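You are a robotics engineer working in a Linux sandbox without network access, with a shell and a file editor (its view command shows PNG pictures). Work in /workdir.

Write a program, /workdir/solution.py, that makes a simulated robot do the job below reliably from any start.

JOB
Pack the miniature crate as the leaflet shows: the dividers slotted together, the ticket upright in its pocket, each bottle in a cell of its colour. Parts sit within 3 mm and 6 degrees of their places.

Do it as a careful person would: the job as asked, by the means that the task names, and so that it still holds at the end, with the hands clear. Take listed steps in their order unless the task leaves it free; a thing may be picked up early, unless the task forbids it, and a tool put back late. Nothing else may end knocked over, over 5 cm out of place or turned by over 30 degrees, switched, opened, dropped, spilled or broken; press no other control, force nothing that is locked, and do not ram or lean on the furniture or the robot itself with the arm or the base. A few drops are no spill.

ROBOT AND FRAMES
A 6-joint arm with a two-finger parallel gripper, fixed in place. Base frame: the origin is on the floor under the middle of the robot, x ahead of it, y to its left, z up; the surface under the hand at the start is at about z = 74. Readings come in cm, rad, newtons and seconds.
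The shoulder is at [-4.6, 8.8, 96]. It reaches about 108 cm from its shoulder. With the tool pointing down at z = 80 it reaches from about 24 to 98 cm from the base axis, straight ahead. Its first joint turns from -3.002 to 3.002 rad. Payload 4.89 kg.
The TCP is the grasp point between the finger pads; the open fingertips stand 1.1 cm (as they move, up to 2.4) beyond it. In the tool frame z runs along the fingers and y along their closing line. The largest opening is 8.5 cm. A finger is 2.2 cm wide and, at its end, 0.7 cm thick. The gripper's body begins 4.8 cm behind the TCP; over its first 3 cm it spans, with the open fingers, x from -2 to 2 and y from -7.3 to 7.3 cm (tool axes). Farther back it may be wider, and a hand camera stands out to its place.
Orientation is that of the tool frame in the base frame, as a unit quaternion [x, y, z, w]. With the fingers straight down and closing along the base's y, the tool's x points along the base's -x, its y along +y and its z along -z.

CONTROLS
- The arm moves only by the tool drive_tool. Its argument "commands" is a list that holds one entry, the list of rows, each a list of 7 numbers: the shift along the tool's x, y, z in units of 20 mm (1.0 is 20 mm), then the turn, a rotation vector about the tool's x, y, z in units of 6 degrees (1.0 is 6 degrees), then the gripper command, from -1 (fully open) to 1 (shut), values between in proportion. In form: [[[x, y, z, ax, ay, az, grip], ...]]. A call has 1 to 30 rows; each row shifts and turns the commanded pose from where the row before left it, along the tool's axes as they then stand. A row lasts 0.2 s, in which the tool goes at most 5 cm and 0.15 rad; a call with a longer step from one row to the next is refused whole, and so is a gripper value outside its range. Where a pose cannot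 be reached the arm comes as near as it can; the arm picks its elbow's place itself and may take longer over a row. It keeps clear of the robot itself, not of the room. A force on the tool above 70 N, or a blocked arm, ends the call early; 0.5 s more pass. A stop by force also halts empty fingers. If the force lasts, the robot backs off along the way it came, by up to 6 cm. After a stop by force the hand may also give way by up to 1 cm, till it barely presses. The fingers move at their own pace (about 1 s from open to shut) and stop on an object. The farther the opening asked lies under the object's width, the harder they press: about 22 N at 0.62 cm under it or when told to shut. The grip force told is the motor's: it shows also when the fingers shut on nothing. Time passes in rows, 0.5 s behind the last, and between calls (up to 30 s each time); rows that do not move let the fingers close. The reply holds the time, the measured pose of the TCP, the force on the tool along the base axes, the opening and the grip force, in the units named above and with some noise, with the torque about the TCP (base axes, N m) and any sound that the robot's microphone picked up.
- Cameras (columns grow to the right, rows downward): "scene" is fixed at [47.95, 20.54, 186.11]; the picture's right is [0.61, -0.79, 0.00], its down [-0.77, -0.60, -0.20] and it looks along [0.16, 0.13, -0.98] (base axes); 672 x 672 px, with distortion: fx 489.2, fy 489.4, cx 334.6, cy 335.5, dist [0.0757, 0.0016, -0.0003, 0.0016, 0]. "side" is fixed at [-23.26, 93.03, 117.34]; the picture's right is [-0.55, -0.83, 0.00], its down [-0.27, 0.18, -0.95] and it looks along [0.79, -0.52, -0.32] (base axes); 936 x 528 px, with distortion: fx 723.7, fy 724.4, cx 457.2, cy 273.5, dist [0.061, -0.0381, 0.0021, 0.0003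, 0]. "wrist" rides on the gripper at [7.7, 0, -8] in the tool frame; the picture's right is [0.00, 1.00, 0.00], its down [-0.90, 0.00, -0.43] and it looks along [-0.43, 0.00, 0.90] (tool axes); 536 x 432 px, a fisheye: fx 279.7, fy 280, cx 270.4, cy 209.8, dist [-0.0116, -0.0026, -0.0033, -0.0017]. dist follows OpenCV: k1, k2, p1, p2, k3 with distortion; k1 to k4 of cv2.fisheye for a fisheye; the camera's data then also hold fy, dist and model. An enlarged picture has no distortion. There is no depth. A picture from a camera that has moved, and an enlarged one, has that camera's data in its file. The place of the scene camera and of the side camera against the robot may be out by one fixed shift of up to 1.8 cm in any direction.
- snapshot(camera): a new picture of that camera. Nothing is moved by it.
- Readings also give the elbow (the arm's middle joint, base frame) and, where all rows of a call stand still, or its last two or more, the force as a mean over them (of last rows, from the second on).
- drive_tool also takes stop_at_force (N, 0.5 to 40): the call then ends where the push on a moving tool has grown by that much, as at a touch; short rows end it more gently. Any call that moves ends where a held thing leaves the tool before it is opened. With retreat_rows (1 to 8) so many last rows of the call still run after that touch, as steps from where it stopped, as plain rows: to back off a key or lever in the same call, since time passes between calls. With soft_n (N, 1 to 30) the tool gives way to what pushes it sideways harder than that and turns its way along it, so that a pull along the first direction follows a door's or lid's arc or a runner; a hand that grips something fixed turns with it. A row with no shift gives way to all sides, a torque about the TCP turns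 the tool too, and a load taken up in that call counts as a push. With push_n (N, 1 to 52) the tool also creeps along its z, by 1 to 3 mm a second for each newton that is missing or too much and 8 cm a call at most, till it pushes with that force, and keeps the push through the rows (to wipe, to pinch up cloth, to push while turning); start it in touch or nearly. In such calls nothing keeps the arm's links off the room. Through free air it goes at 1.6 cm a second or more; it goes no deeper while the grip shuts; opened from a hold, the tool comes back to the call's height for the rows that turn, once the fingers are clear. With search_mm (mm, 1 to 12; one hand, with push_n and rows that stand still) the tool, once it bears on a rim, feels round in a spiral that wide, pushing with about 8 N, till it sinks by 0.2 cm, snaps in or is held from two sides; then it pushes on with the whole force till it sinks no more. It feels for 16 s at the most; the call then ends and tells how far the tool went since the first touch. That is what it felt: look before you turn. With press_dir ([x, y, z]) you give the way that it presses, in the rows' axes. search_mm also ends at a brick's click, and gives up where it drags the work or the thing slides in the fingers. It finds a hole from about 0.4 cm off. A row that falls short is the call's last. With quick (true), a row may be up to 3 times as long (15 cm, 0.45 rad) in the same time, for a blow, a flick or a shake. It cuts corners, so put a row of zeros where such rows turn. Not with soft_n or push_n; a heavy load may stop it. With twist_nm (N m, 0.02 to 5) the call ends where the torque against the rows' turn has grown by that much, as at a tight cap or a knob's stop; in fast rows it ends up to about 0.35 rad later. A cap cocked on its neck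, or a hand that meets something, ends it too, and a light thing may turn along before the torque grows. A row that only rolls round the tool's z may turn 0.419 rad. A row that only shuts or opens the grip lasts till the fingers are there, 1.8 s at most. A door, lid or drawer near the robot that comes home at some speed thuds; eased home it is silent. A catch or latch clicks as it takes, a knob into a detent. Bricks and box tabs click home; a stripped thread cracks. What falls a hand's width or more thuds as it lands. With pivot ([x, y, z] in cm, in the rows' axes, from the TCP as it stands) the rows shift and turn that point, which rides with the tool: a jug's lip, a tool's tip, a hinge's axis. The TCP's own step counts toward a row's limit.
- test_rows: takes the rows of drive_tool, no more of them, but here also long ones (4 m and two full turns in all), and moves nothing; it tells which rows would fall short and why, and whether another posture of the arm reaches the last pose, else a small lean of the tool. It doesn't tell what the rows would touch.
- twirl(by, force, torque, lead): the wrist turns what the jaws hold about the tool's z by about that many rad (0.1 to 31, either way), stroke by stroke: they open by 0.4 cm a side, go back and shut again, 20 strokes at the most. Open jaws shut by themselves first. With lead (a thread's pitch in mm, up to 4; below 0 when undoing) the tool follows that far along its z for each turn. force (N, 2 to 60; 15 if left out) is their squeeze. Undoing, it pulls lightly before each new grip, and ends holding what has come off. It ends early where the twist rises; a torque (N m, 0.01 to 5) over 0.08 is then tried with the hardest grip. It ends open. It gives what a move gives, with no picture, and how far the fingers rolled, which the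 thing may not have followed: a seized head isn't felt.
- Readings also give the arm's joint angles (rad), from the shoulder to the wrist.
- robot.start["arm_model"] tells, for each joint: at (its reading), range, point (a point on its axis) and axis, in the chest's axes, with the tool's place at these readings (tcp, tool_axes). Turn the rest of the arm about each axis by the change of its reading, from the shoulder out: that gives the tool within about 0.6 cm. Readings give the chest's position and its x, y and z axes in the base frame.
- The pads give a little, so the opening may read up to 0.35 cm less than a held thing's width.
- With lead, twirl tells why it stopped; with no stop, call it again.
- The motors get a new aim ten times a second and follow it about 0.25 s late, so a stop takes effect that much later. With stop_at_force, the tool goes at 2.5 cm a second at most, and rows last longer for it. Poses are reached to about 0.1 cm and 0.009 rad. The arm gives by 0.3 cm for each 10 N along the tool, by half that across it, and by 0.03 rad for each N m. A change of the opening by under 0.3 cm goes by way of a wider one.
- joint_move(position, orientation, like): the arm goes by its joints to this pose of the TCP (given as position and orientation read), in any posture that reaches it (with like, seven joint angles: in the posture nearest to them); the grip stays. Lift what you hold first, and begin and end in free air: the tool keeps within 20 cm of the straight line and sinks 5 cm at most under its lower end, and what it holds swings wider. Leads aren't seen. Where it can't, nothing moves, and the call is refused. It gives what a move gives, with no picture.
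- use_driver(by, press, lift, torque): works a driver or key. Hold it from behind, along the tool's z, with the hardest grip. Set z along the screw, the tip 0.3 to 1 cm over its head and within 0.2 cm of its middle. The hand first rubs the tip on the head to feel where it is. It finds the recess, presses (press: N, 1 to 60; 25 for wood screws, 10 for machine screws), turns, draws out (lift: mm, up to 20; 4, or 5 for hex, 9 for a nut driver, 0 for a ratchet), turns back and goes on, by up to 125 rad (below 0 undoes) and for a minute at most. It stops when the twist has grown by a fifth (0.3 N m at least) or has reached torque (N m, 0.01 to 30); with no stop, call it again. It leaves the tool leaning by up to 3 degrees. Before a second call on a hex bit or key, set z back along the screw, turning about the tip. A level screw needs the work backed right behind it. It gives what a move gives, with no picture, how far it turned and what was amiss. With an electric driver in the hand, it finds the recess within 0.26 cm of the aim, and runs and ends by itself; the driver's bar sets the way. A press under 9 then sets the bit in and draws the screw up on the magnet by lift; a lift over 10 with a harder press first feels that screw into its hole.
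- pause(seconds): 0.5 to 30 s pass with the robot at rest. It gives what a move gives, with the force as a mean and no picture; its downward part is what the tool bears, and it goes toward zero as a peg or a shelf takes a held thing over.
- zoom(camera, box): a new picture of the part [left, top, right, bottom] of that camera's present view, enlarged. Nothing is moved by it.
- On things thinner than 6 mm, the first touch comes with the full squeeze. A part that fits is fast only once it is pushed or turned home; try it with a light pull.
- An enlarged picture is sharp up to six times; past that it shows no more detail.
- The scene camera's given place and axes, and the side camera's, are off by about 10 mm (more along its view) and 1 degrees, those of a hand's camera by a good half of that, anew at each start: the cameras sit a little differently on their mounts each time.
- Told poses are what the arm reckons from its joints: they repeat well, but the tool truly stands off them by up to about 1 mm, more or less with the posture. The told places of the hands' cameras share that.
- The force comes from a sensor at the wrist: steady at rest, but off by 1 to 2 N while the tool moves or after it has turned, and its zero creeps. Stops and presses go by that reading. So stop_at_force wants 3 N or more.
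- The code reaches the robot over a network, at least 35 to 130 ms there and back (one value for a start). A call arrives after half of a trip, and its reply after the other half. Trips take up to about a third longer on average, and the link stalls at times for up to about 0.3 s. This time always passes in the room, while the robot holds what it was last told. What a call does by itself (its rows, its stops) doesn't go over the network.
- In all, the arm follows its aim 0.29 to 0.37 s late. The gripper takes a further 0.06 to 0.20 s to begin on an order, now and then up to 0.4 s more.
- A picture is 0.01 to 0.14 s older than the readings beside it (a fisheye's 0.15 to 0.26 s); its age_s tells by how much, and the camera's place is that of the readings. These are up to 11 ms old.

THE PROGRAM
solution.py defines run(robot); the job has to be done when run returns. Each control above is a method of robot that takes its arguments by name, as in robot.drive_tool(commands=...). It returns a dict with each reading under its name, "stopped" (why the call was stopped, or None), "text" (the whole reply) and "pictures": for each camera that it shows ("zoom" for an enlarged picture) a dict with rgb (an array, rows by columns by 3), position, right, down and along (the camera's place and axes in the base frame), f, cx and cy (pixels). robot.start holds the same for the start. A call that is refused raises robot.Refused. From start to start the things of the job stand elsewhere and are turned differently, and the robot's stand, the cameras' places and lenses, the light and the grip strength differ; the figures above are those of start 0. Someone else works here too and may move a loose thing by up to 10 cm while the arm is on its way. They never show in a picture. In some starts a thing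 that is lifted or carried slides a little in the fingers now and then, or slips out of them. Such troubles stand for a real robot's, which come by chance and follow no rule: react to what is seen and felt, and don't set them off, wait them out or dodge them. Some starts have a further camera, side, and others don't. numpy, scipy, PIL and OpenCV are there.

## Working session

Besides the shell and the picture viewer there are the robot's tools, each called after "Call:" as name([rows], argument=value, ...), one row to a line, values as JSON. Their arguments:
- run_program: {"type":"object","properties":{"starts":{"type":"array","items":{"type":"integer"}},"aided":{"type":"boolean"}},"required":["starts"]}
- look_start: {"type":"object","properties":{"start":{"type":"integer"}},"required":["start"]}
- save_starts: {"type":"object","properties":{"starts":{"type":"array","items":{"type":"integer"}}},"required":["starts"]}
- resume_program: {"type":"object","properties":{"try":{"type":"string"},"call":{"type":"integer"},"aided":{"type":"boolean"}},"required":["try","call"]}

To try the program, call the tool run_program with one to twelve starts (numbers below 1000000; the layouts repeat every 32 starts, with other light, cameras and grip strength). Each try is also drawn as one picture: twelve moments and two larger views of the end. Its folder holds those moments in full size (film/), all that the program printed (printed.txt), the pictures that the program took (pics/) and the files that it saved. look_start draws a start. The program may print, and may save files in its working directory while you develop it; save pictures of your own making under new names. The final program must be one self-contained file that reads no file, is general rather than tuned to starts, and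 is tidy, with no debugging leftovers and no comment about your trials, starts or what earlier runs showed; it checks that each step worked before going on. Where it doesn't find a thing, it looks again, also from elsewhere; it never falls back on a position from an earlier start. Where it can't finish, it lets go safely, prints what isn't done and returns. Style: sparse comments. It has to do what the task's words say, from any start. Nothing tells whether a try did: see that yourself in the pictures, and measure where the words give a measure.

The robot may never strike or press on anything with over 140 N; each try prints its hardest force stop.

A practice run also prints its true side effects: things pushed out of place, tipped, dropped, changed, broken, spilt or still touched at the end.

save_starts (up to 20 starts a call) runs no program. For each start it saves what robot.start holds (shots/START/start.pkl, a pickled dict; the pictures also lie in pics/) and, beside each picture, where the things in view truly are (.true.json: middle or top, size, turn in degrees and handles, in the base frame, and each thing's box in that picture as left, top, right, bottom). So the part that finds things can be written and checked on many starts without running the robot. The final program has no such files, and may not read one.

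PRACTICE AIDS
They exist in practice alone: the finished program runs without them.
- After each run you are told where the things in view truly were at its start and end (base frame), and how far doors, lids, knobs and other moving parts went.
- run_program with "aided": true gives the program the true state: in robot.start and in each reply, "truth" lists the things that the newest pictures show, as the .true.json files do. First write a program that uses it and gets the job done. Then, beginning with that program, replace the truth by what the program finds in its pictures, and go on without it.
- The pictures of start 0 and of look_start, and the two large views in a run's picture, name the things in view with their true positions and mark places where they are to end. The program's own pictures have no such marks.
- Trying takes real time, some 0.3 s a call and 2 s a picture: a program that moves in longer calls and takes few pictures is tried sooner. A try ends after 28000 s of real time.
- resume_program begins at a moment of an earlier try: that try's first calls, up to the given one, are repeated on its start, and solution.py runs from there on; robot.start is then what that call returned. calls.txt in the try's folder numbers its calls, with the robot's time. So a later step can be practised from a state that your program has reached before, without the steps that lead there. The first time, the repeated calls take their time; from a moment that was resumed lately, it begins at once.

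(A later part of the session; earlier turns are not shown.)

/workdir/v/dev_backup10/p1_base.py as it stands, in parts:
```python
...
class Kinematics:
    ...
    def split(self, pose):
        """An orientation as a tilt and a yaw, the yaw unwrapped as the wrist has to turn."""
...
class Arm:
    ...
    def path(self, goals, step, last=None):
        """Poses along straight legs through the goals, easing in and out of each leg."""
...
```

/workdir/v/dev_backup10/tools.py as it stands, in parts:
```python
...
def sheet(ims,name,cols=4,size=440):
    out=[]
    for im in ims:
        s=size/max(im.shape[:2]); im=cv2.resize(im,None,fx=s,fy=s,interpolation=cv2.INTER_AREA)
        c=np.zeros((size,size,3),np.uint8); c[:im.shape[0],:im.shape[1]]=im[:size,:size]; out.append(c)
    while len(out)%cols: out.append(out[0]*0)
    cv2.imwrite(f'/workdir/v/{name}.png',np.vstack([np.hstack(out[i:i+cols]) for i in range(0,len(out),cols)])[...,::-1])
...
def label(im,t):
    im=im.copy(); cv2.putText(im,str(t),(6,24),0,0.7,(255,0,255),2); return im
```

View /workdir/runs/047_start16/film.png

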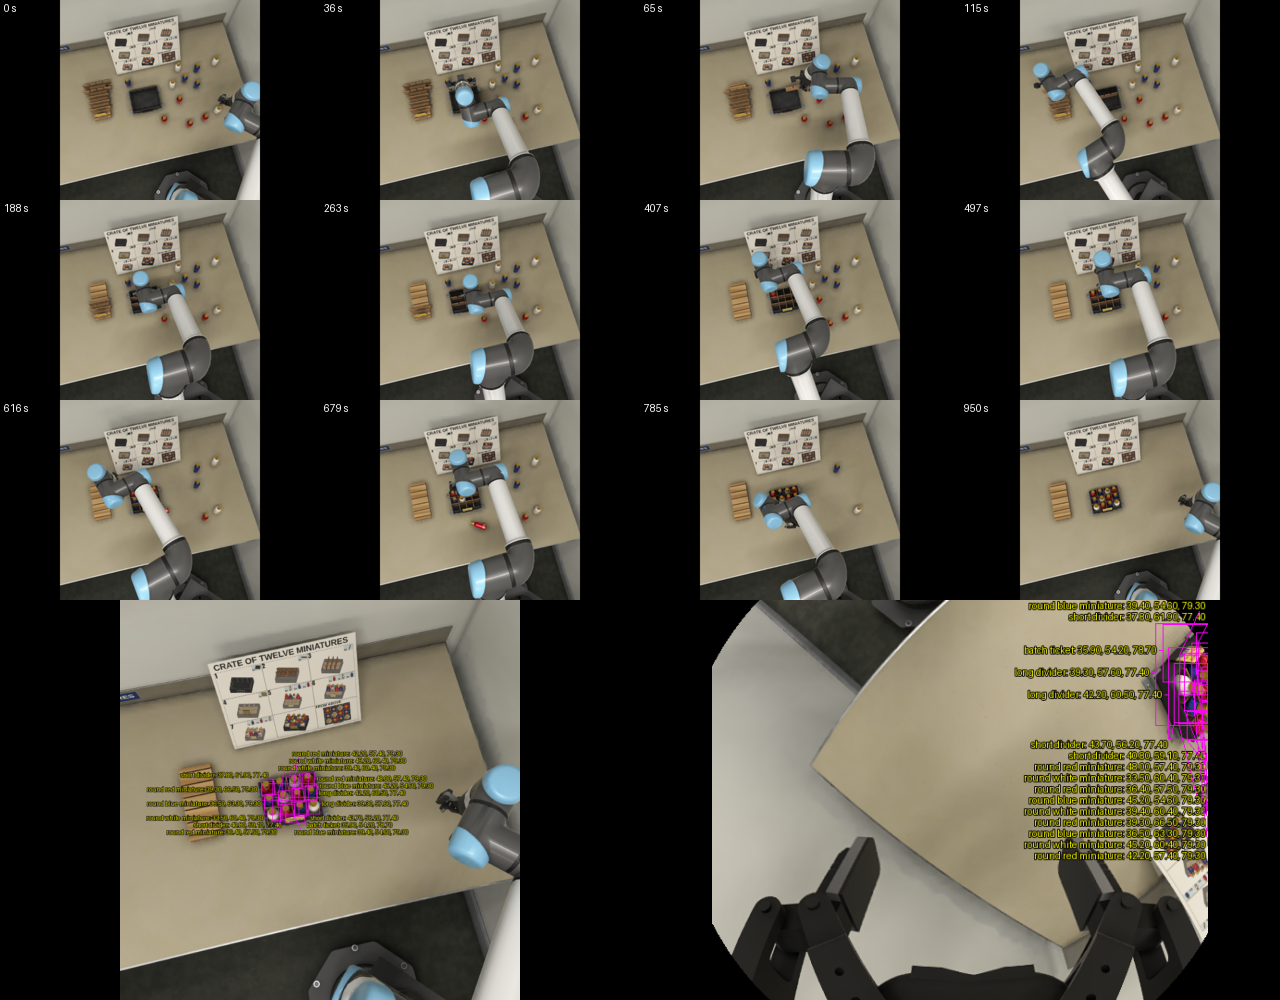

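Call:
run_program(starts=[21,22,23,24,25])

```text
start 21: the program ran to its end; ended at 736 s after 397 calls; force stops 0; side effects: none; picture: runs/048_start21/film.png
truly, at the start (base frame, cm): long divider middle [38.7, 72.0, 77.6], turned -50.0 degrees; long divider middle [41.7, 74.6, 77.6], turned -50.0 degrees; short divider middle [29.5, 64.3, 77.6], turned -50.0 degrees; short divider middle [32.5, 66.9, 77.6], turned -50.0 degrees; short divider middle [35.6, 69.5, 77.6], turned -50.0 degrees; batch ticket middle [26.5, 61.8, 77.9], turned -50.0 degrees; round red miniature middle [88.2, 34.2, 78.9], turned -28.0 degrees; round blue miniature middle [76.1, 33.4, 78.9], turned 164.0 degrees; round white miniature middle [66.2, 40.6, 78.9], turned 151.0 degrees; round red miniature middle [87.9, 46.1, 78.9], turned -168.0 degrees; round blue miniature middle [46.4, 28.4, 78.9], turned -118.0 degrees; round white miniature middle [83.1, 30.6, 78.9], turned 49.0 degrees; round red miniature middle [67.0, 30.3, 78.9], turned -7.0 degrees; round blue miniature middle [79.3, 48.7, 78.9], turned -109.0 degrees; round white miniature middle [84.6, 52.9, 78.9], turned -66.0 degrees; round red miniature middle [96.5, 24.6, 78.9], turned 142.0 degrees
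truly, at the end (base frame, cm): long divider middle [53.4, 50.7, 77.4], turned -45.0 degrees; long divider middle [56.3, 53.6, 77.4], turned -45.0 degrees; short divider middle [52.0, 55.0, 77.4], turned -135.0 degrees; short divider middle [57.7, 49.2, 77.4], turned -135.0 degrees; short divider middle [54.8, 52.1, 77.4], turned -135.0 degrees; batch ticket middle [49.9, 47.2, 78.7], turned -45.0 degrees; round red miniature middle [56.3, 50.8, 79.3], turned 2.0 degrees; round blue miniature middle [53.4, 47.9, 79.3], turned 149.0 degrees; round white miniature middle [59.3, 53.5, 79.3], turned 166.0 degrees; round red miniature middle [62.0, 50.6, 79.3], turned -168.0 degrees; round blue miniature middle [50.6, 56.5, 79.3], turned -73.0 degrees; round white miniature middle [47.6, 53.6, 79.3], turned 79.0 degrees; round red miniature middle [53.5, 59.4, 79.3], turned 23.0 degrees; round blue miniature middle [59.2, 47.7, 79.3], turned -94.0 degrees; round white miniature middle [53.3, 53.6, 79.3], turned -81.0 degrees; round red miniature middle [50.5, 50.7, 79.3], turned 158.0 degrees
Trying again: it slipped out of the fingers.
The crate is packed.

start 22: the program ran to its end; ended at 694 s after 379 calls; force stops 0; side effects: none; picture: runs/048_start22/film.png
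truly, at the start (base frame, cm): long divider middle [37.8, 73.5, 77.6], turned -61.0 degrees; long divider middle [41.3, 75.5, 77.6], turned -61.0 degrees; short divider middle [27.2, 67.8, 77.6], turned -61.0 degrees; short divider middle [30.7, 69.7, 77.6], turned -61.0 degrees; short divider middle [34.2, 71.6, 77.6], turned -61.0 degrees; batch ticket middle [23.8, 65.9, 77.9], turned -61.0 degrees; round red miniature middle [80.7, 20.1, 78.9], turned 109.0 degrees; round blue miniature middle [74.5, 45.0, 78.9], turned -124.0 degrees; round white miniature middle [88.6, 54.2, 78.9], turned -97.0 degrees; round red miniature middle [54.5, 63.5, 78.9], turned 8.0 degrees; round blue miniature middle [68.9, 16.8, 78.9], turned 24.0 degrees; round white miniature middle [65.4, 44.1, 78.9], turned 29.0 degrees; round red miniature middle [72.5, 29.3, 78.9], turned -104.0 degrees; round blue miniature middle [79.7, 49.2, 78.9], turned -101.0 degrees; round white miniature middle [45.2, 23.4, 78.9], turned 78.0 degrees; round red miniature middle [59.7, 34.8, 78.9], turned -6.0 degrees
truly, at the end (base frame, cm): long divider middle [46.3, 50.5, 77.4], turned -45.0 degrees; long divider middle [49.2, 53.4, 77.4], turned -45.0 degrees; short divider middle [44.8, 54.9, 77.4], turned -135.0 degrees; short divider middle [50.6, 49.1, 77.4], turned -135.0 degrees; short divider middle [47.8, 52.0, 77.4], turned -135.0 degrees; batch ticket middle [42.9, 47.1, 78.7], turned -46.0 degrees; round red miniature middle [43.4, 50.6, 79.3], turned 124.0 degrees; round blue miniature middle [43.4, 56.3, 79.3], turned -154.0 degrees; round white miniature middle [49.1, 44.8, 79.3], turned -68.0 degrees; round red miniature middle [46.2, 59.3, 79.3], turned 8.0 degrees; round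 blue miniature middle [46.2, 47.7, 79.3], turned 69.0 degrees; round white miniature middle [46.3, 53.4, 79.3], turned 59.0 degrees; round red miniature middle [49.2, 50.6, 79.3], turned -74.0 degrees; round blue miniature middle [52.0, 47.6, 79.3], turned -86.0 degrees; round white miniature middle [40.5, 53.5, 79.3], turned 78.0 degrees; round red miniature middle [54.8, 50.5, 79.3], turned 9.0 degrees
The crate is packed.

start 23: the program ran to its end; ended at 687 s after 384 calls; force stops 0; side effects: none; picture: runs/048_start23/film.png
truly, at the start (base frame, cm): long divider middle [23.6, 78.5, 77.6], turned -37.0 degrees; long divider middle [26.0, 81.7, 77.6], turned -37.0 degrees; short divider middle [16.4, 68.9, 77.6], turned -37.0 degrees; short divider middle [18.8, 72.1, 77.6], turned -37.0 degrees; short divider middle [21.2, 75.3, 77.6], turned -37.0 degrees; batch ticket middle [14.1, 65.8, 77.9], turned -37.0 degrees; round red miniature middle [37.2, 41.3, 78.9], turned -102.0 degrees; round blue miniature middle [63.1, 59.7, 78.9], turned -8.0 degrees; round white miniature middle [63.2, 43.7, 78.9], turned -166.0 degrees; round red miniature middle [57.7, 33.2, 78.9], turned 147.0 degrees; round blue miniature middle [42.4, 35.8, 78.9], turned -91.0 degrees; round white miniature middle [85.1, 52.1, 78.9], turned -74.0 degrees; round red miniature middle [55.3, 50.7, 78.9], turned -62.0 degrees; round blue miniature middle [69.1, 48.7, 78.9], turned 32.0 degrees; round white miniature middle [73.2, 37.1, 78.9], turned 177.0 degrees; round red miniature middle [65.4, 26.9, 78.9], turned -160.0 degrees
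truly, at the end (base frame, cm): long divider middle [42.9, 61.2, 77.4], turned -45.0 degrees; long divider middle [45.7, 64.1, 77.4], turned -45.0 degrees; short divider middle [41.5, 65.6, 77.4], turned -135.0 degrees; short divider middle [47.2, 59.8, 77.4], turned -135.0 degrees; short divider middle [44.3, 62.7, 77.4], turned -135.0 degrees; batch ticket middle [39.4, 57.8, 78.7], turned -45.0 degrees; round red miniature middle [51.6, 61.2, 79.3], turned -102.0 degrees; round blue miniature middle [45.8, 67.0, 79.3], turned 7.0 degrees; round white miniature middle [48.7, 64.1, 79.3], turned -151.0 degrees; round red miniature middle [45.8, 61.2, 79.3], turned 177.0 degrees; round blue miniature middle [40.0, 67.1, 79.3], turned -106.0 degrees; round white miniature middle [45.7, 55.4, 79.3], turned -58.0 degrees; round red miniature middle [42.8, 69.9, 79.3], turned -47.0 degrees; round blue miniature middle [48.6, 58.3, 79.3], turned 47.0 degrees; round white miniature middle [37.2, 64.0, 79.3], turned -168.0 degrees; round red miniature middle [40.0, 61.1, 79.3], turned -145.0 degrees
The crate is packed.

start 24: the program ran to its end; ended at 724 s after 398 calls; force stops 0; side effects: none; picture: runs/048_start24/film.png
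truly, at the start (base frame, cm): long divider middle [25.9, 72.9, 77.6], turned -34.0 degrees; long divider middle [28.2, 76.2, 77.6], turned -34.0 degrees; short divider middle [19.3, 62.9, 77.6], turned -34.0 degrees; short divider middle [21.5, 66.2, 77.6], turned -34.0 degrees; short divider middle [23.7, 69.6, 77.6], turned -34.0 degrees; batch ticket middle [17.1, 59.7, 77.9], turned -34.0 degrees; round red miniature middle [77.6, 27.1, 78.9], turned -25.0 degrees; round blue miniature middle [68.1, 29.0, 78.9], turned -168.0 degrees; round white miniature middle [86.0, 53.4, 78.9], turned 43.0 degrees; round red miniature middle [81.6, 20.5, 78.9], turned -72.0 degrees; round blue miniature middle [73.1, 33.9, 78.9], turned -122.0 degrees; round white miniature middle [55.9, 63.2, 78.9], turned 92.0 degrees; round red miniature middle [44.0, 33.0, 78.9], turned 21.0 degrees; round blue miniature middle [80.3, 36.4, 78.9], turned -153.0 degrees; round white miniature middle [60.3, 42.7, 78.9], turned -177.0 degrees; round red miniature middle [60.1, 27.0, 78.9], turned -164.0 degrees
truly, at the end (base frame, cm): long divider middle [46.3, 50.5, 77.4], turned -45.0 degrees; long divider middle [49.2, 53.4, 77.4], turned -45.0 degrees; short divider middle [44.8, 54.8, 77.4], turned -135.0 degrees; short divider middle [50.7, 49.0, 77.4], turned -135.0 degrees; short divider middle [47.7, 51.9, 77.4], turned -135.0 degrees; batch ticket middle [42.9, 47.0, 78.7], turned -43.0 degrees; round red miniature middle [49.3, 50.4, 79.3], turned 6.0 degrees; round blue miniature middle [49.2, 56.3, 79.3], turned -138.0 degrees; round white miniature middle [49.2, 44.7, 79.3], turned 73.0 degrees; round red miniature middle [43.3, 50.5, 79.3], turned -57.0 degrees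; round blue miniature middle [43.3, 56.3, 79.3], turned -138.0 degrees; round white miniature middle [52.1, 53.4, 79.3], turned 92.0 degrees; round red miniature middle [46.2, 59.1, 79.3], turned 36.0 degrees; round blue miniature middle [52.1, 47.5, 79.3], turned -138.0 degrees; round white miniature middle [46.3, 53.3, 79.3], turned -147.0 degrees; round red miniature middle [55.0, 50.4, 79.3], turned -148.0 degrees
Trying again: the blue bottle is not where it was.
The crate is packed.

start 25: the program ran to its end; ended at 683 s after 394 calls; force stops 0; side effects: none; picture: runs/048_start25/film.png
truly, at the start (base frame, cm): long divider middle [22.4, 76.1, 77.6], turned -52.0 degrees; long divider middle [25.5, 78.6, 77.6], turned -52.0 degrees; short divider middle [12.9, 68.7, 77.6], turned -52.0 degrees; short divider middle [16.1, 71.2, 77.6], turned -52.0 degrees; short divider middle [19.2, 73.7, 77.6], turned -52.0 degrees; batch ticket middle [9.8, 66.3, 77.9], turned -52.0 degrees; round red miniature middle [49.1, 54.4, 78.9], turned 40.0 degrees; round blue miniature middle [48.5, 44.6, 78.9], turned -47.0 degrees; round white miniature middle [56.8, 50.6, 78.9], turned -43.0 degrees; round red miniature middle [31.6, 42.9, 78.9], turned 44.0 degrees; round blue miniature middle [21.0, 60.8, 78.9], turned 157.0 degrees; round white miniature middle [62.7, 46.8, 78.9], turned 84.0 degrees; round red miniature middle [65.6, 21.3, 78.9], turned 20.0 degrees; round blue miniature middle [59.1, 57.2, 78.9], turned 96.0 degrees; round white miniature middle [50.6, 36.9, 78.9], turned -156.0 degrees; round red miniature middle [72.6, 55.1, 78.9], turned -137.0 degrees
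truly, at the end (base frame, cm): long divider middle [35.7, 61.1, 77.4], turned -45.0 degrees; long divider middle [38.7, 64.0, 77.4], turned -45.0 degrees; short divider middle [34.3, 65.5, 77.4], turned -135.0 degrees; short divider middle [40.1, 59.7, 77.4], turned -135.0 degrees; short divider middle [37.2, 62.6, 77.4], turned -135.0 degrees; batch ticket middle [32.3, 57.5, 78.7], turned -45.0 degrees; round red miniature middle [35.7, 69.9, 79.3], turned 55.0 degrees; round blue miniature middle [41.5, 58.2, 79.3], turned -32.0 degrees; round white miniature middle [41.6, 63.9, 79.3], turned -28.0 degrees; round red miniature middle [44.4, 61.0, 79.3], turned 44.0 degrees; round blue miniature middle [32.8, 67.0, 79.3], turned 97.0 degrees; round white miniature middle [30.0, 64.0, 79.3], turned 84.0 degrees; round red miniature middle [32.8, 61.2, 79.3], turned 35.0 degrees; round blue miniature middle [35.6, 58.2, 79.3], turned 112.0 degrees; round white miniature middle [35.6, 63.9, 79.3], turned -111.0 degrees; round red miniature middle [38.6, 61.2, 79.3], turned -107.0 degrees
The crate is packed.
```

```bash
cd /workdir/dev; cat > m_final.py <<'E'
import numpy as np, sys
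# long x2, short x3, ticket, then bottles in the order red, blue, white, red, ... (x y as told after each run)
D={
16:"39.3 57.6 42.2 60.5 37.8 61.9 43.7 56.2 40.8 59.1 35.9 54.2 48.0 57.4 39.4 54.6 33.5 60.4 36.4 57.5 45.2 54.6 39.4 60.4 39.3 66.5 36.5 63.3 45.2 60.4 42.2 57.4",
17:"35.6 61.2 38.5 64.0 34.2 65.5 40.0 59.7 37.1 62.6 32.2 57.7 44.4 61.0 32.7 66.9 38.5 55.2 32.7 61.1 35.7 58.2 30.0 63.9 35.7 69.8 41.5 58.1 41.4 64.1 38.4 61.1",
18:"39.2 57.7 42.1 60.7 37.8 62.1 43.6 56.4 40.7 59.2 35.9 54.3 47.9 58.0 36.4 63.7 45.0 60.7 42.2 57.8 42.2 63.6 42.0 52.0 39.2 66.5 39.1 55.0 33.4 60.7 36.3 57.8",
19:"53.4 57.7 56.3 60.6 52.0 62.0 57.7 56.2 54.8 59.1 49.9 54.2 56.3 57.8 50.6 63.5 59.3 60.6 62.2 57.7 56.3 63.5 47.6 60.6 53.4 66.3 59.1 54.7 53.4 60.6 50.4 57.6",
20:"39.2 57.6 42.1 60.6 37.7 62.0 43.6 56.2 40.6 59.0 35.8 54.1 36.4 57.4 41.9 63.5 42.1 51.7 47.9 57.6 45.1 54.6 39.2 60.4 39.2 66.3 39.2 54.5 33.4 60.3 42.0 57.6",
21:"53.4 50.7 56.3 53.6 52.0 55.0 57.7 49.2 54.8 52.1 49.9 47.2 56.3 50.8 53.4 47.9 59.3 53.5 62.0 50.6 50.6 56.5 47.6 53.6 53.5 59.4 59.2 47.7 53.3 53.6 50.5 50.7",
22:"46.3 50.5 49.2 53.4 44.8 54.9 50.6 49.1 47.8 52.0 42.9 47.1 43.4 50.6 43.4 56.3 49.1 44.8 46.2 59.3 46.2 47.7 46.3 53.4 49.2 50.6 52.0 47.6 40.5 53.5 54.8 50.5",
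23:"42.9 61.2 45.7 64.1 41.5 65.6 47.2 59.8 44.3 62.7 39.4 57.8 51.6 61.2 45.8 67.0 48.7 64.1 45.8 61.2 40.0 67.1 45.7 55.4 42.8 69.9 48.6 58.3 37.2 64.0 40.0 61.1",
24:"46.3 50.5 49.2 53.4 44.8 54.8 50.7 49.0 47.7 51.9 42.9 47.0 49.3 50.4 49.2 56.3 49.2 44.7 43.3 50.5 43.3 56.3 52.1 53.4 46.2 59.1 52.1 47.5 46.3 53.3 55.0 50.4",
25:"35.7 61.1 38.7 64.0 34.3 65.5 40.1 59.7 37.2 62.6 32.3 57.5 35.7 69.9 41.5 58.2 41.6 63.9 44.4 61.0 32.8 67.0 30.0 64.0 32.8 61.2 35.6 58.2 35.6 63.9 38.6 61.2"}
c=np.sqrt(.5); R=np.array([[c,c],[-c,c]])
for s,t in D.items():
    p=np.array(t.split(),float).reshape(-1,2); q=(p-p[:5].mean(0))@R
    want=np.array([(0,-2.05),(0,2.05),(-4.1,0),(4.1,0),(0,0),(0,-6.9)])
    e=np.linalg.norm(q[:6]-want,axis=1); g=[['.']*4 for _ in range(3)]; be=[]
    for i,(x,y) in enumerate(q[6:]):
        col,row=int(round(x/4.1+1.5)),int(round(1-y/4.1)); g[row][col]='RBW'[i%3]; be.append(np.hypot(x-(col-1.5)*4.1,y-(1-row)*4.1))
    print(s,'dividers %.1f mm, ticket %.1f mm, bottles %.1f mm'%(10*e[:5].max(),10*e[5],10*max(be)),' '.join(map(''.join,g)))
E
python3 m_final.py
cat > s_final.py <<'E'
from tools import *
ims=[]
for d in sys.argv[2:]:
    d=glob.glob(f'/workdir/runs/{d}')[0]
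    z=sorted(glob.glob(d+'/pics/*_zoom.png'),key=lambda f:int(os.path.basename(f).split('_')[0]))
    im=lambda f: cv2.imread(f)[...,::-1].copy()
    ims+=[label(im(z[5]),d[-7:]),label(im(z[-2]),d[-7:])]
sheet(ims,sys.argv[1],4,400)
E
python3 s_final.py endA 047_start16 047_start17 047_start18 047_start19 047_start20 048_start21; python3 s_final.py endB 048_start22 048_start23 048_start24 048_start25
```

```text
16 dividers 0.8 mm, ticket 0.3 mm, bottles 2.1 mm R.WR BWRB WRB.
17 dividers 0.6 mm, ticket 0.2 mm, bottles 2.2 mm R.WR B.RB WRBW
18 dividers 0.8 mm, ticket 1.1 mm, bottles 2.3 mm RBWR B.R. WRBW
19 dividers 0.6 mm, ticket 0.7 mm, bottles 1.3 mm RBWR BWRB WR..
20 dividers 0.9 mm, ticket 1.1 mm, bottles 2.5 mm RB.R .WRB WRBW
21 dividers 0.6 mm, ticket 0.7 mm, bottles 1.3 mm R.WR BWRB WRB.
22 dividers 0.6 mm, ticket 0.4 mm, bottles 1.9 mm R..R BWRB WRBW
23 dividers 0.8 mm, ticket 0.4 mm, bottles 1.8 mm RBWR B.RB WR.W
24 dividers 0.6 mm, ticket 0.6 mm, bottles 1.3 mm RBWR BWRB .R.W
25 dividers 0.6 mm, ticket 2.0 mm, bottles 2.0 mm R.WR BWRB WRB.
```

View /workdir/v/endA.png

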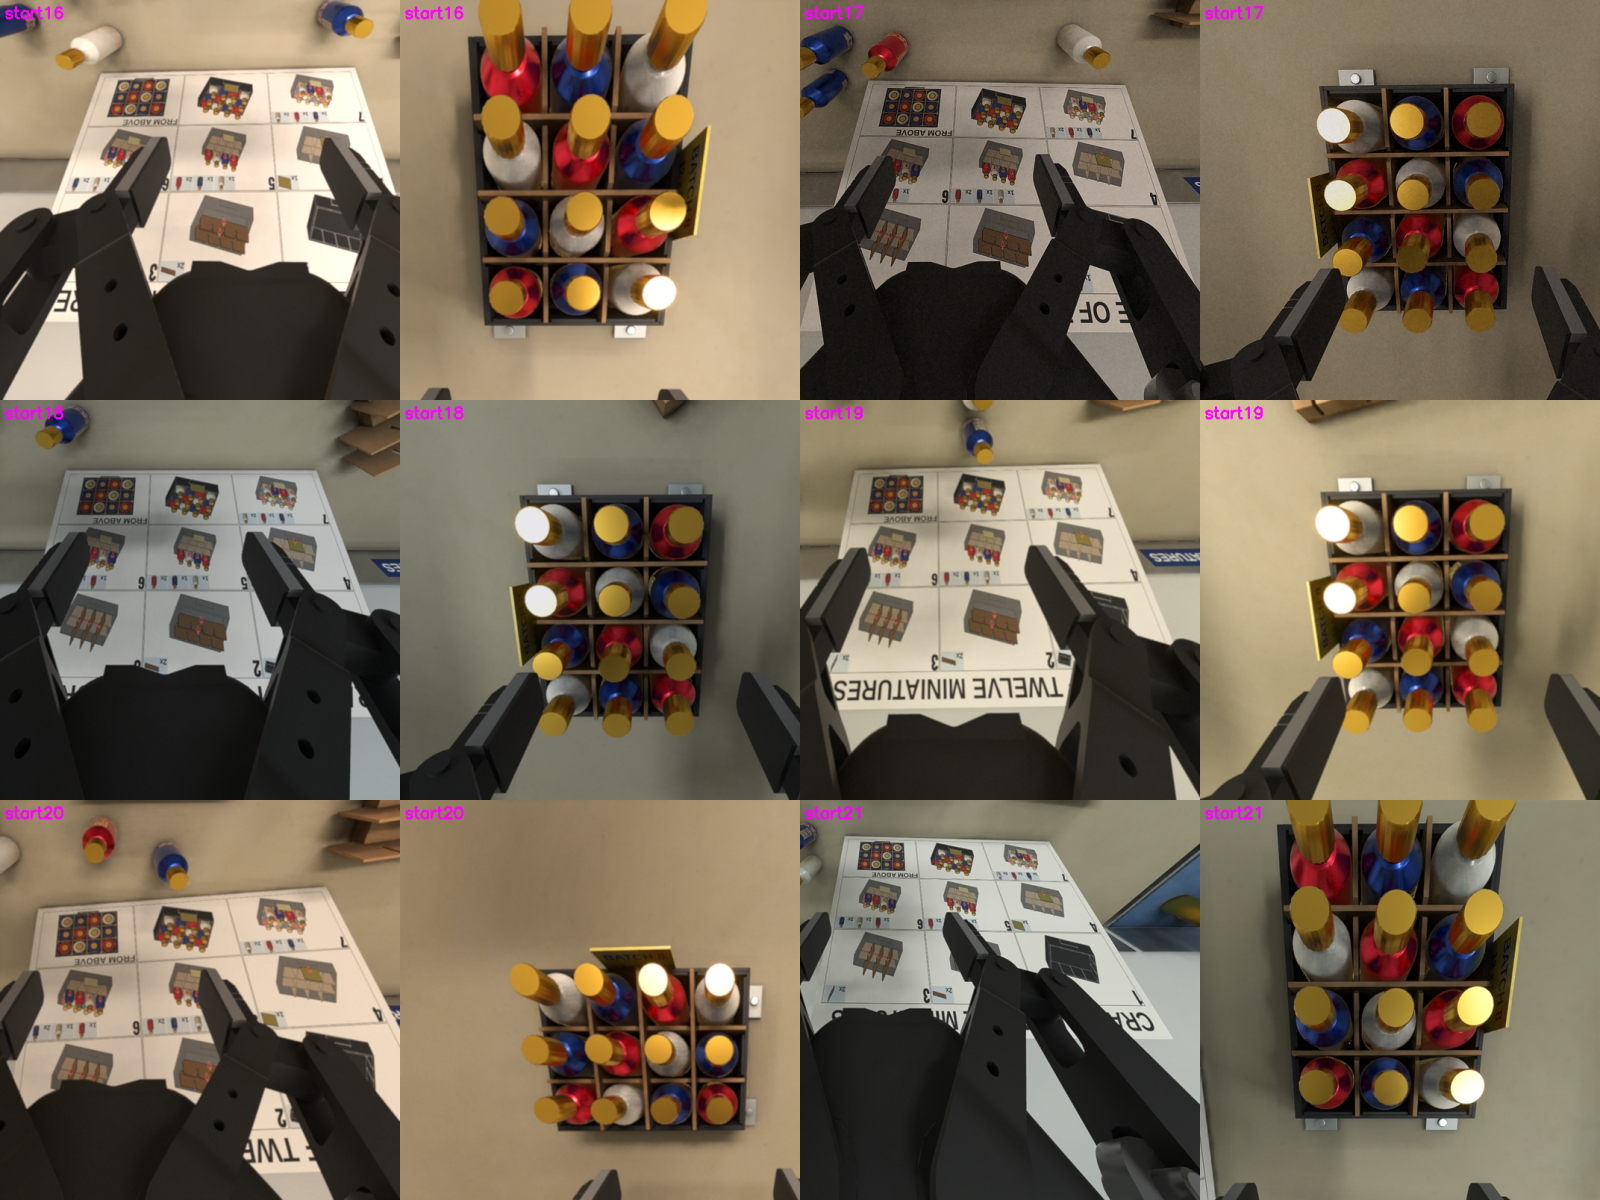

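View /workdir/v/endB.png

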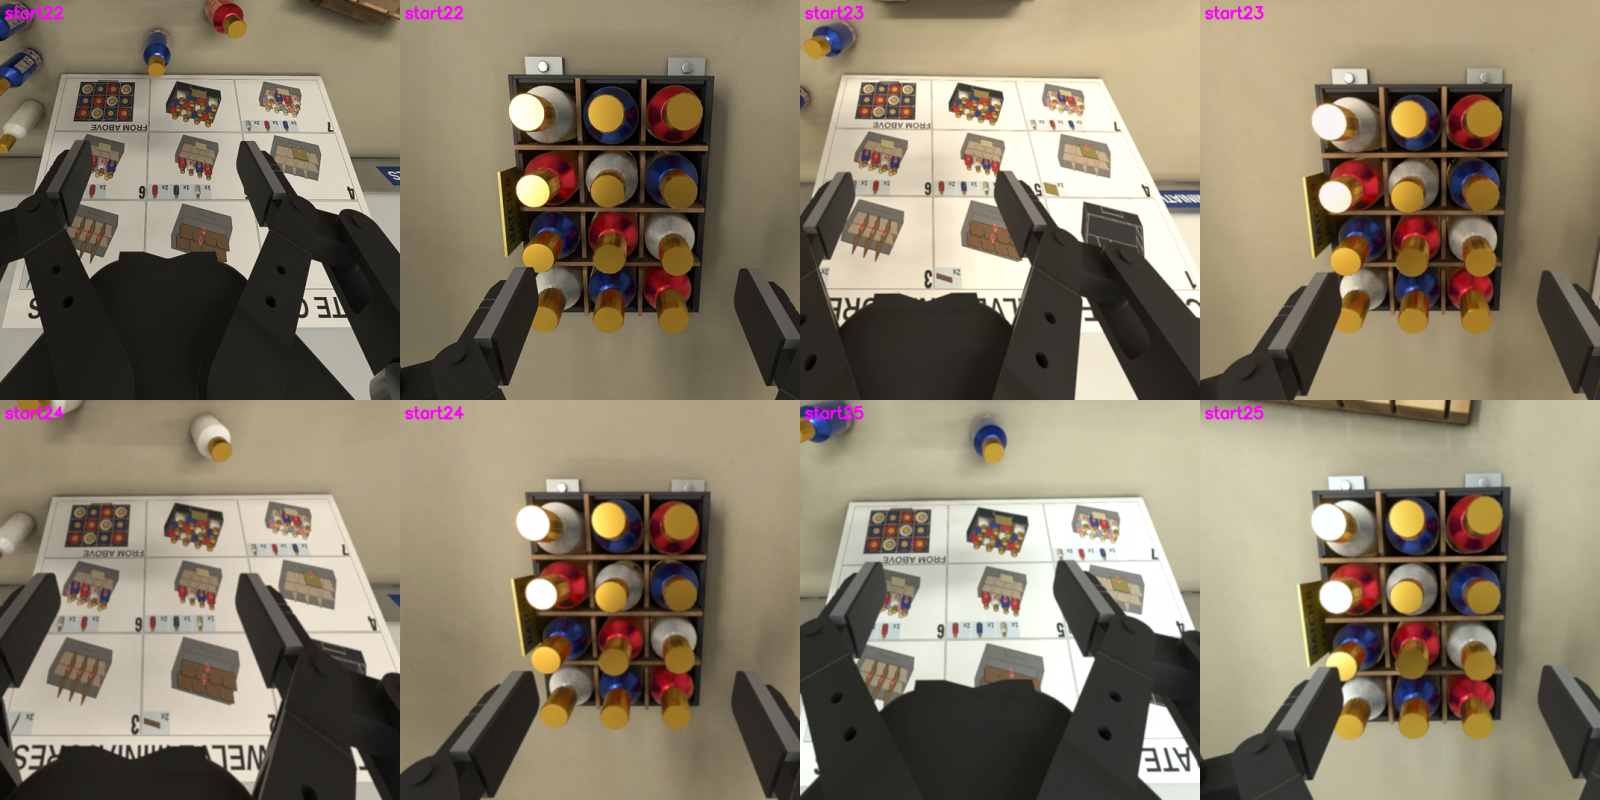

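Call:
run_program(starts=[26,27,28,29,30,31])

```text
start 26: the program ran to its end; ended at 592 s after 355 calls; force stops 0; side effects: none; picture: runs/049_start26/film.png
truly, at the start (base frame, cm): long divider middle [37.5, 80.2, 77.6], turned -34.0 degrees; long divider middle [39.8, 83.5, 77.6], turned -34.0 degrees; short divider middle [30.8, 70.3, 77.6], turned -34.0 degrees; short divider middle [33.0, 73.6, 77.6], turned -34.0 degrees; short divider middle [35.3, 76.9, 77.6], turned -34.0 degrees; batch ticket middle [28.6, 67.0, 77.9], turned -34.0 degrees; round red miniature middle [64.8, 25.9, 78.9], turned -143.0 degrees; round blue miniature middle [71.7, 43.6, 78.9], turned 107.0 degrees; round white miniature middle [41.6, 40.6, 78.9], turned 132.0 degrees; round red miniature middle [91.9, 65.4, 78.9], turned -18.0 degrees; round blue miniature middle [60.4, 52.7, 78.9], turned -46.0 degrees; round white miniature middle [81.3, 33.1, 78.9], turned -27.0 degrees; round red miniature middle [66.6, 35.0, 78.9], turned -106.0 degrees; round blue miniature middle [93.4, 47.7, 78.9], turned -45.0 degrees; round white miniature middle [62.4, 76.7, 78.9], turned -170.0 degrees; round red miniature middle [68.6, 69.1, 78.9], turned 103.0 degrees
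truly, at the end (base frame, cm): long divider middle [49.8, 61.1, 77.4], turned -45.0 degrees; long divider middle [52.7, 64.0, 77.4], turned -45.0 degrees; short divider middle [48.4, 65.5, 77.4], turned -135.0 degrees; short divider middle [54.1, 59.7, 77.4], turned -135.0 degrees; short divider middle [51.2, 62.6, 77.4], turned -135.0 degrees; batch ticket middle [46.3, 57.7, 78.7], turned -45.0 degrees; round red miniature middle [52.7, 61.3, 79.3], turned -113.0 degrees; round blue miniature middle [46.8, 67.0, 79.3], turned 167.0 degrees; round white miniature middle [49.8, 64.1, 79.3], turned 132.0 degrees; round red miniature middle [91.9, 65.4, 78.9], turned -18.0 degrees; round blue miniature middle [52.7, 66.9, 79.3], turned -76.0 degrees; round white miniature middle [81.3, 33.1, 78.9], turned -27.0 degrees; round red miniature middle [58.5, 61.1, 79.3], turned -91.0 degrees; round blue miniature middle [93.4, 47.7, 78.9], turned -45.0 degrees; round white miniature middle [55.6, 64.1, 79.3], turned 160.0 degrees; round red miniature middle [49.8, 69.8, 79.3], turned 103.0 degrees
Trying again: no grip on the red bottle is within reach.
Trying again: no grip on the red bottle is within reach.
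Trying again: no grip on the red bottle is within reach.
Trying again: no grip on the red bottle is within reach.
Trying again: no grip on the red bottle is within reach.
Trying again: no grip on the red bottle is within reach.
Trying again: no grip on the red bottle is within reach.
Trying again: no grip on the red bottle is within reach.
Trying again: no grip on the red bottle is within reach.
Trying again: no grip on the red bottle is within reach.
Stopped: too many attempts went wrong.
Not in place: the bottle in row 3, place 2, the bottle in row 3, place 3, the bottle in row 3, place 4.

start 27: the program ran to its end; ended at 706 s after 417 calls; force stops 0; side effects: none; picture: runs/049_start27/film.png
truly, at the start (base frame, cm): long divider middle [38.0, 69.4, 77.6], turned -29.0 degrees; long divider middle [39.9, 72.9, 77.6], turned -29.0 degrees; short divider middle [32.2, 58.8, 77.6], turned -29.0 degrees; short divider middle [34.1, 62.4, 77.6], turned -29.0 degrees; short divider middle [36.1, 65.9, 77.6], turned -29.0 degrees; batch ticket middle [30.3, 55.4, 77.9], turned -29.0 degrees; round red miniature middle [68.9, 35.0, 78.9], turned -177.0 degrees; round blue miniature middle [75.3, 25.1, 78.9], turned -88.0 degrees; round white miniature middle [64.3, 41.0, 78.9], turned -161.0 degrees; round red miniature middle [78.4, 43.4, 78.9], turned -44.0 degrees; round blue miniature middle [60.3, 64.5, 78.9], turned -180.0 degrees; round white miniature middle [81.3, 49.1, 78.9], turned 119.0 degrees; round red miniature middle [56.5, 32.0, 78.9], turned 142.0 degrees; round blue miniature middle [84.9, 32.9, 78.9], turned -115.0 degrees; round white miniature middle [69.4, 57.7, 78.9], turned 69.0 degrees; round red miniature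 middle [99.3, 30.4, 78.9], turned -101.0 degrees
truly, at the end (base frame, cm): long divider middle [53.3, 50.5, 77.4], turned -45.0 degrees; long divider middle [56.2, 53.4, 77.4], turned -45.0 degrees; short divider middle [51.9, 54.8, 77.4], turned 46.0 degrees; short divider middle [57.7, 49.1, 77.4], turned -134.0 degrees; short divider middle [54.8, 52.0, 77.4], turned -135.0 degrees; batch ticket middle [49.9, 46.9, 78.7], turned -45.0 degrees; round red miniature middle [53.1, 59.2, 79.3], turned -149.0 degrees; round blue miniature middle [59.0, 47.4, 79.3], turned -103.0 degrees; round white miniature middle [59.0, 53.4, 79.3], turned -146.0 degrees; round red miniature middle [61.9, 50.6, 79.3], turned -30.0 degrees; round blue miniature middle [56.2, 56.3, 79.3], turned -180.0 degrees; round white miniature middle [47.5, 53.2, 79.3], turned 100.0 degrees; round red miniature middle [50.4, 50.5, 79.3], turned 137.0 degrees; round blue miniature middle [53.2, 47.7, 79.3], turned -85.0 degrees; round white miniature middle [53.4, 53.3, 79.3], turned 70.0 degrees; round red miniature middle [56.2, 50.4, 79.3], turned -131.0 degrees
Trying again: it slipped out of the fingers.
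Trying again: it slipped out of the fingers.
The crate is packed.

start 28: the program ran to its end; ended at 708 s after 397 calls; force stops 0; side effects: none; picture: runs/049_start28/film.png
truly, at the start (base frame, cm): long divider middle [70.2, 32.5, 77.6], turned -90.0 degrees; long divider middle [74.2, 32.6, 77.6], turned -90.0 degrees; short divider middle [58.2, 32.5, 77.6], turned -90.0 degrees; short divider middle [62.2, 32.5, 77.6], turned -90.0 degrees; short divider middle [66.2, 32.5, 77.6], turned -90.0 degrees; batch ticket middle [54.3, 32.4, 77.9], turned -90.0 degrees; round red miniature middle [68.8, -27.6, 78.9], turned 13.0 degrees; round blue miniature middle [78.1, -8.2, 78.9], turned -9.0 degrees; round white miniature middle [89.5, -27.8, 78.9], turned -45.0 degrees; round red miniature middle [74.0, -17.2, 78.9], turned 77.0 degrees; round blue miniature middle [78.2, -1.7, 78.9], turned -27.0 degrees; round white miniature middle [72.1, -10.2, 78.9], turned -95.0 degrees; round red miniature middle [51.6, -36.0, 78.9], turned 35.0 degrees; round blue miniature middle [45.0, -33.5, 78.9], turned 173.0 degrees; round white miniature middle [46.0, 3.5, 78.9], turned -166.0 degrees; round red miniature middle [46.7, -8.1, 78.9], turned 147.0 degrees
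truly, at the end (base frame, cm): long divider middle [58.6, 2.9, 77.4], turned -90.0 degrees; long divider middle [62.7, 2.9, 77.4], turned -90.0 degrees; short divider middle [60.6, 7.1, 77.4], turned 179.0 degrees; short divider middle [60.6, -1.1, 77.4], turned 180.0 degrees; short divider middle [60.6, 2.9, 77.4], turned 180.0 degrees; batch ticket middle [53.7, 2.9, 78.7], turned -90.0 degrees; round red miniature middle [60.7, 0.9, 79.3], turned 38.0 degrees; round blue miniature middle [60.6, -3.1, 79.3], turned -9.0 degrees; round white miniature middle [56.4, -3.1, 79.3], turned -75.0 degrees; round red miniature middle [64.6, -3.2, 79.3], turned 92.0 degrees; round blue miniature middle [64.7, 5.0, 79.3], turned -27.0 degrees; round white miniature middle [60.6, 5.0, 79.3], turned -65.0 degrees; round red miniature middle [56.5, 5.0, 79.3], turned 50.0 degrees; round blue miniature middle [56.6, 0.9, 79.3], turned -138.0 degrees; round white miniature middle [64.7, 0.9, 79.3], turned -167.0 degrees; round red miniature middle [64.7, 9.1, 79.3], turned 171.0 degrees
The crate is packed.

start 29: the program ran to its end; ended at 735 s after 422 calls; force stops 0; side effects: none; picture: runs/049_start29/film.png
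truly, at the start (base frame, cm): long divider middle [35.5, 76.8, 77.6], turned -49.0 degrees; long divider middle [38.5, 79.4, 77.6], turned -49.0 degrees; short divider middle [26.4, 69.0, 77.6], turned -49.0 degrees; short divider middle [29.4, 71.6, 77.6], turned -49.0 degrees; short divider middle [32.5, 74.2, 77.6], turned -49.0 degrees; batch ticket middle [23.4, 66.5, 77.9], turned -49.0 degrees; round red miniature middle [82.5, 28.6, 78.9], turned 162.0 degrees; round blue miniature middle [38.7, 53.9, 78.9], turned 114.0 degrees; round white miniature middle [69.8, 44.3, 78.9], turned 93.0 degrees; round red miniature middle [44.5, 44.9, 78.9], turned 62.0 degrees; round blue miniature middle [76.0, 31.0, 78.9], turned -73.0 degrees; round white miniature middle [69.1, 63.8, 78.9], turned -33.0 degrees; round red miniature middle [53.7, 40.4, 78.9], turned -105.0 degrees; round blue miniature middle [60.8, 42.4, 78.9], turned -105.0 degrees; round white miniature middle [83.5, 48.9, 78.9], turned 133.0 degrees; round red miniature middle [79.0, 38.8, 78.9], turned 162.0 degrees
truly, at the end (base frame, cm): long divider middle [53.4, 57.7, 77.4], turned -45.0 degrees; long divider middle [56.2, 60.6, 77.4], turned -45.0 degrees; short divider middle [51.9, 62.0, 77.4], turned 45.0 degrees; short divider middle [57.7, 56.2, 77.4], turned -135.0 degrees; short divider middle [54.8, 59.1, 77.4], turned -135.0 degrees; batch ticket middle [50.0, 54.2, 78.7], turned -45.0 degrees; round red miniature middle [50.5, 57.6, 79.3], turned -168.0 degrees; round blue miniature middle [50.5, 63.5, 79.3], turned 160.0 degrees; round white miniature middle [53.4, 60.5, 79.3], turned 93.0 degrees; round red miniature middle [53.4, 66.5, 79.3], turned 77.0 degrees;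 round blue miniature middle [53.5, 54.7, 79.3], turned -43.0 degrees; round white miniature middle [59.1, 60.6, 79.3], turned -33.0 degrees; round red miniature middle [62.2, 57.8, 79.3], turned -90.0 degrees; round blue miniature middle [59.2, 54.8, 79.3], turned -135.0 degrees; round white miniature middle [47.6, 60.7, 79.3], turned -180.0 degrees; round red miniature middle [56.3, 57.8, 79.3], turned -168.0 degrees
Trying again: it slipped out of the fingers.
Trying again: the blue bottle is not where it was.
Trying again: the red bottle is not where it was.
The crate is packed.

start 30: the program ran to its end; ended at 723 s after 403 calls; force stops 0; side effects: none; picture: runs/049_start30/film.png
truly, at the start (base frame, cm): long divider middle [31.2, 81.9, 77.6], turned -60.0 degrees; long divider middle [34.7, 83.9, 77.6], turned -60.0 degrees; short divider middle [20.8, 76.0, 77.6], turned -60.0 degrees; short divider middle [24.3, 77.9, 77.6], turned -60.0 degrees; short divider middle [27.8, 79.9, 77.6], turned -60.0 degrees; batch ticket middle [17.4, 74.0, 77.9], turned -60.0 degrees; round red miniature middle [90.4, 58.9, 78.9], turned 17.0 degrees; round blue miniature middle [67.6, 70.6, 78.9], turned 166.0 degrees; round white miniature middle [78.6, 37.0, 78.9], turned -80.0 degrees; round red miniature middle [43.8, 41.9, 78.9], turned 136.0 degrees; round blue miniature middle [58.4, 74.8, 78.9], turned -51.0 degrees; round white miniature middle [68.7, 39.0, 78.9], turned -28.0 degrees; round red miniature middle [50.5, 38.4, 78.9], turned 126.0 degrees; round blue miniature middle [64.2, 34.6, 78.9], turned 2.0 degrees; round white miniature middle [43.7, 51.0, 78.9], turned -78.0 degrees; round red miniature middle [82.1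, 55.3, 78.9], turned 127.0 degrees
truly, at the end (base frame, cm): long divider middle [46.3, 64.7, 77.4], turned -44.0 degrees; long divider middle [49.1, 67.6, 77.4], turned -44.0 degrees; short divider middle [44.8, 69.0, 77.4], turned -134.0 degrees; short divider middle [50.6, 63.3, 77.4], turned -134.0 degrees; short divider middle [47.7, 66.1, 77.4], turned -135.0 degrees; batch ticket middle [42.9, 61.2, 78.7], turned -44.0 degrees; round red miniature middle [43.3, 64.7, 79.3], turned 32.0 degrees; round blue miniature middle [43.3, 70.5, 79.3], turned 166.0 degrees; round white miniature middle [40.6, 67.5, 79.3], turned -35.0 degrees; round red miniature middle [46.2, 73.4, 79.3], turned 151.0 degrees; round blue miniature middle [49.1, 70.5, 79.3], turned -51.0 degrees; round white miniature middle [46.2, 67.5, 79.3], turned -43.0 degrees; round red miniature middle [54.9, 64.7, 79.3], turned 140.0 degrees; round blue miniature middle [46.2, 61.7, 79.3], turned -88.0 degrees; round white miniature middle [52.1, 67.6, 79.3], turned -78.0 degrees; round red miniature middle [49.1, 64.8, 79.3], turned 142.0 degrees
Trying again: it slipped out of the fingers.
The crate is packed.

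start 31: the program ran to its end; ended at 741 s after 402 calls; force stops 0; side effects: none; picture: runs/049_start31/film.png
truly, at the start (base frame, cm): long divider middle [32.0, 73.9, 77.6], turned -28.0 degrees; long divider middle [33.8, 77.5, 77.6], turned -28.0 degrees; short divider middle [26.4, 63.3, 77.6], turned -28.0 degrees; short divider middle [28.3, 66.9, 77.6], turned -28.0 degrees; short divider middle [30.1, 70.4, 77.6], turned -28.0 degrees; batch ticket middle [24.6, 59.9, 77.9], turned -28.0 degrees; round red miniature middle [55.0, 18.5, 78.9], turned -61.0 degrees; round blue miniature middle [63.8, 25.3, 78.9], turned 165.0 degrees; round white miniature middle [90.9, 32.4, 78.9], turned 40.0 degrees; round red miniature middle [62.2, 68.1, 78.9], turned 77.0 degrees; round blue miniature middle [86.1, 13.0, 78.9], turned -164.0 degrees; round white miniature middle [79.7, 35.8, 78.9], turned 145.0 degrees; round red miniature middle [50.3, 34.7, 78.9], turned -159.0 degrees; round blue miniature middle [77.5, 30.3, 78.9], turned -139.0 degrees; round white miniature middle [66.0, 42.0, 78.9], turned 78.0 degrees; round red miniature middle [64.7, 17.4, 78.9], turned -161.0 degrees
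truly, at the end (base frame, cm): long divider middle [53.4, 50.5, 77.4], turned -45.0 degrees; long divider middle [56.3, 53.5, 77.4], turned -45.0 degrees; short divider middle [52.0, 54.9, 77.4], turned -135.0 degrees; short divider middle [57.8, 49.1, 77.4], turned -135.0 degrees; short divider middle [54.9, 52.0, 77.4], turned -134.0 degrees; batch ticket middle [50.0, 47.1, 78.7], turned -44.0 degrees; round red miniature middle [56.4, 50.7, 79.3], turned -31.0 degrees; round blue miniature middle [56.4, 56.3, 79.3], turned -165.0 degrees; round white miniature middle [56.4, 44.8, 79.3], turned 85.0 degrees; round red miniature middle [53.5, 59.4, 79.3], turned 80.0 degrees; round blue miniature middle [53.5, 47.6, 79.3], turned -164.0 degrees; round white miniature middle [47.7, 53.6, 79.3], turned 176.0 degrees; round red miniature middle [62.2, 50.7, 79.3], turned -145.0 degrees; round blue miniature middle [50.6, 56.5, 79.3], turned -64.0 degrees; round white miniature middle [59.2, 53.5, 79.3], turned 93.0 degrees; round red miniature middle [50.6, 50.5, 79.3], turned -146.0 degrees
The crate is packed.
```

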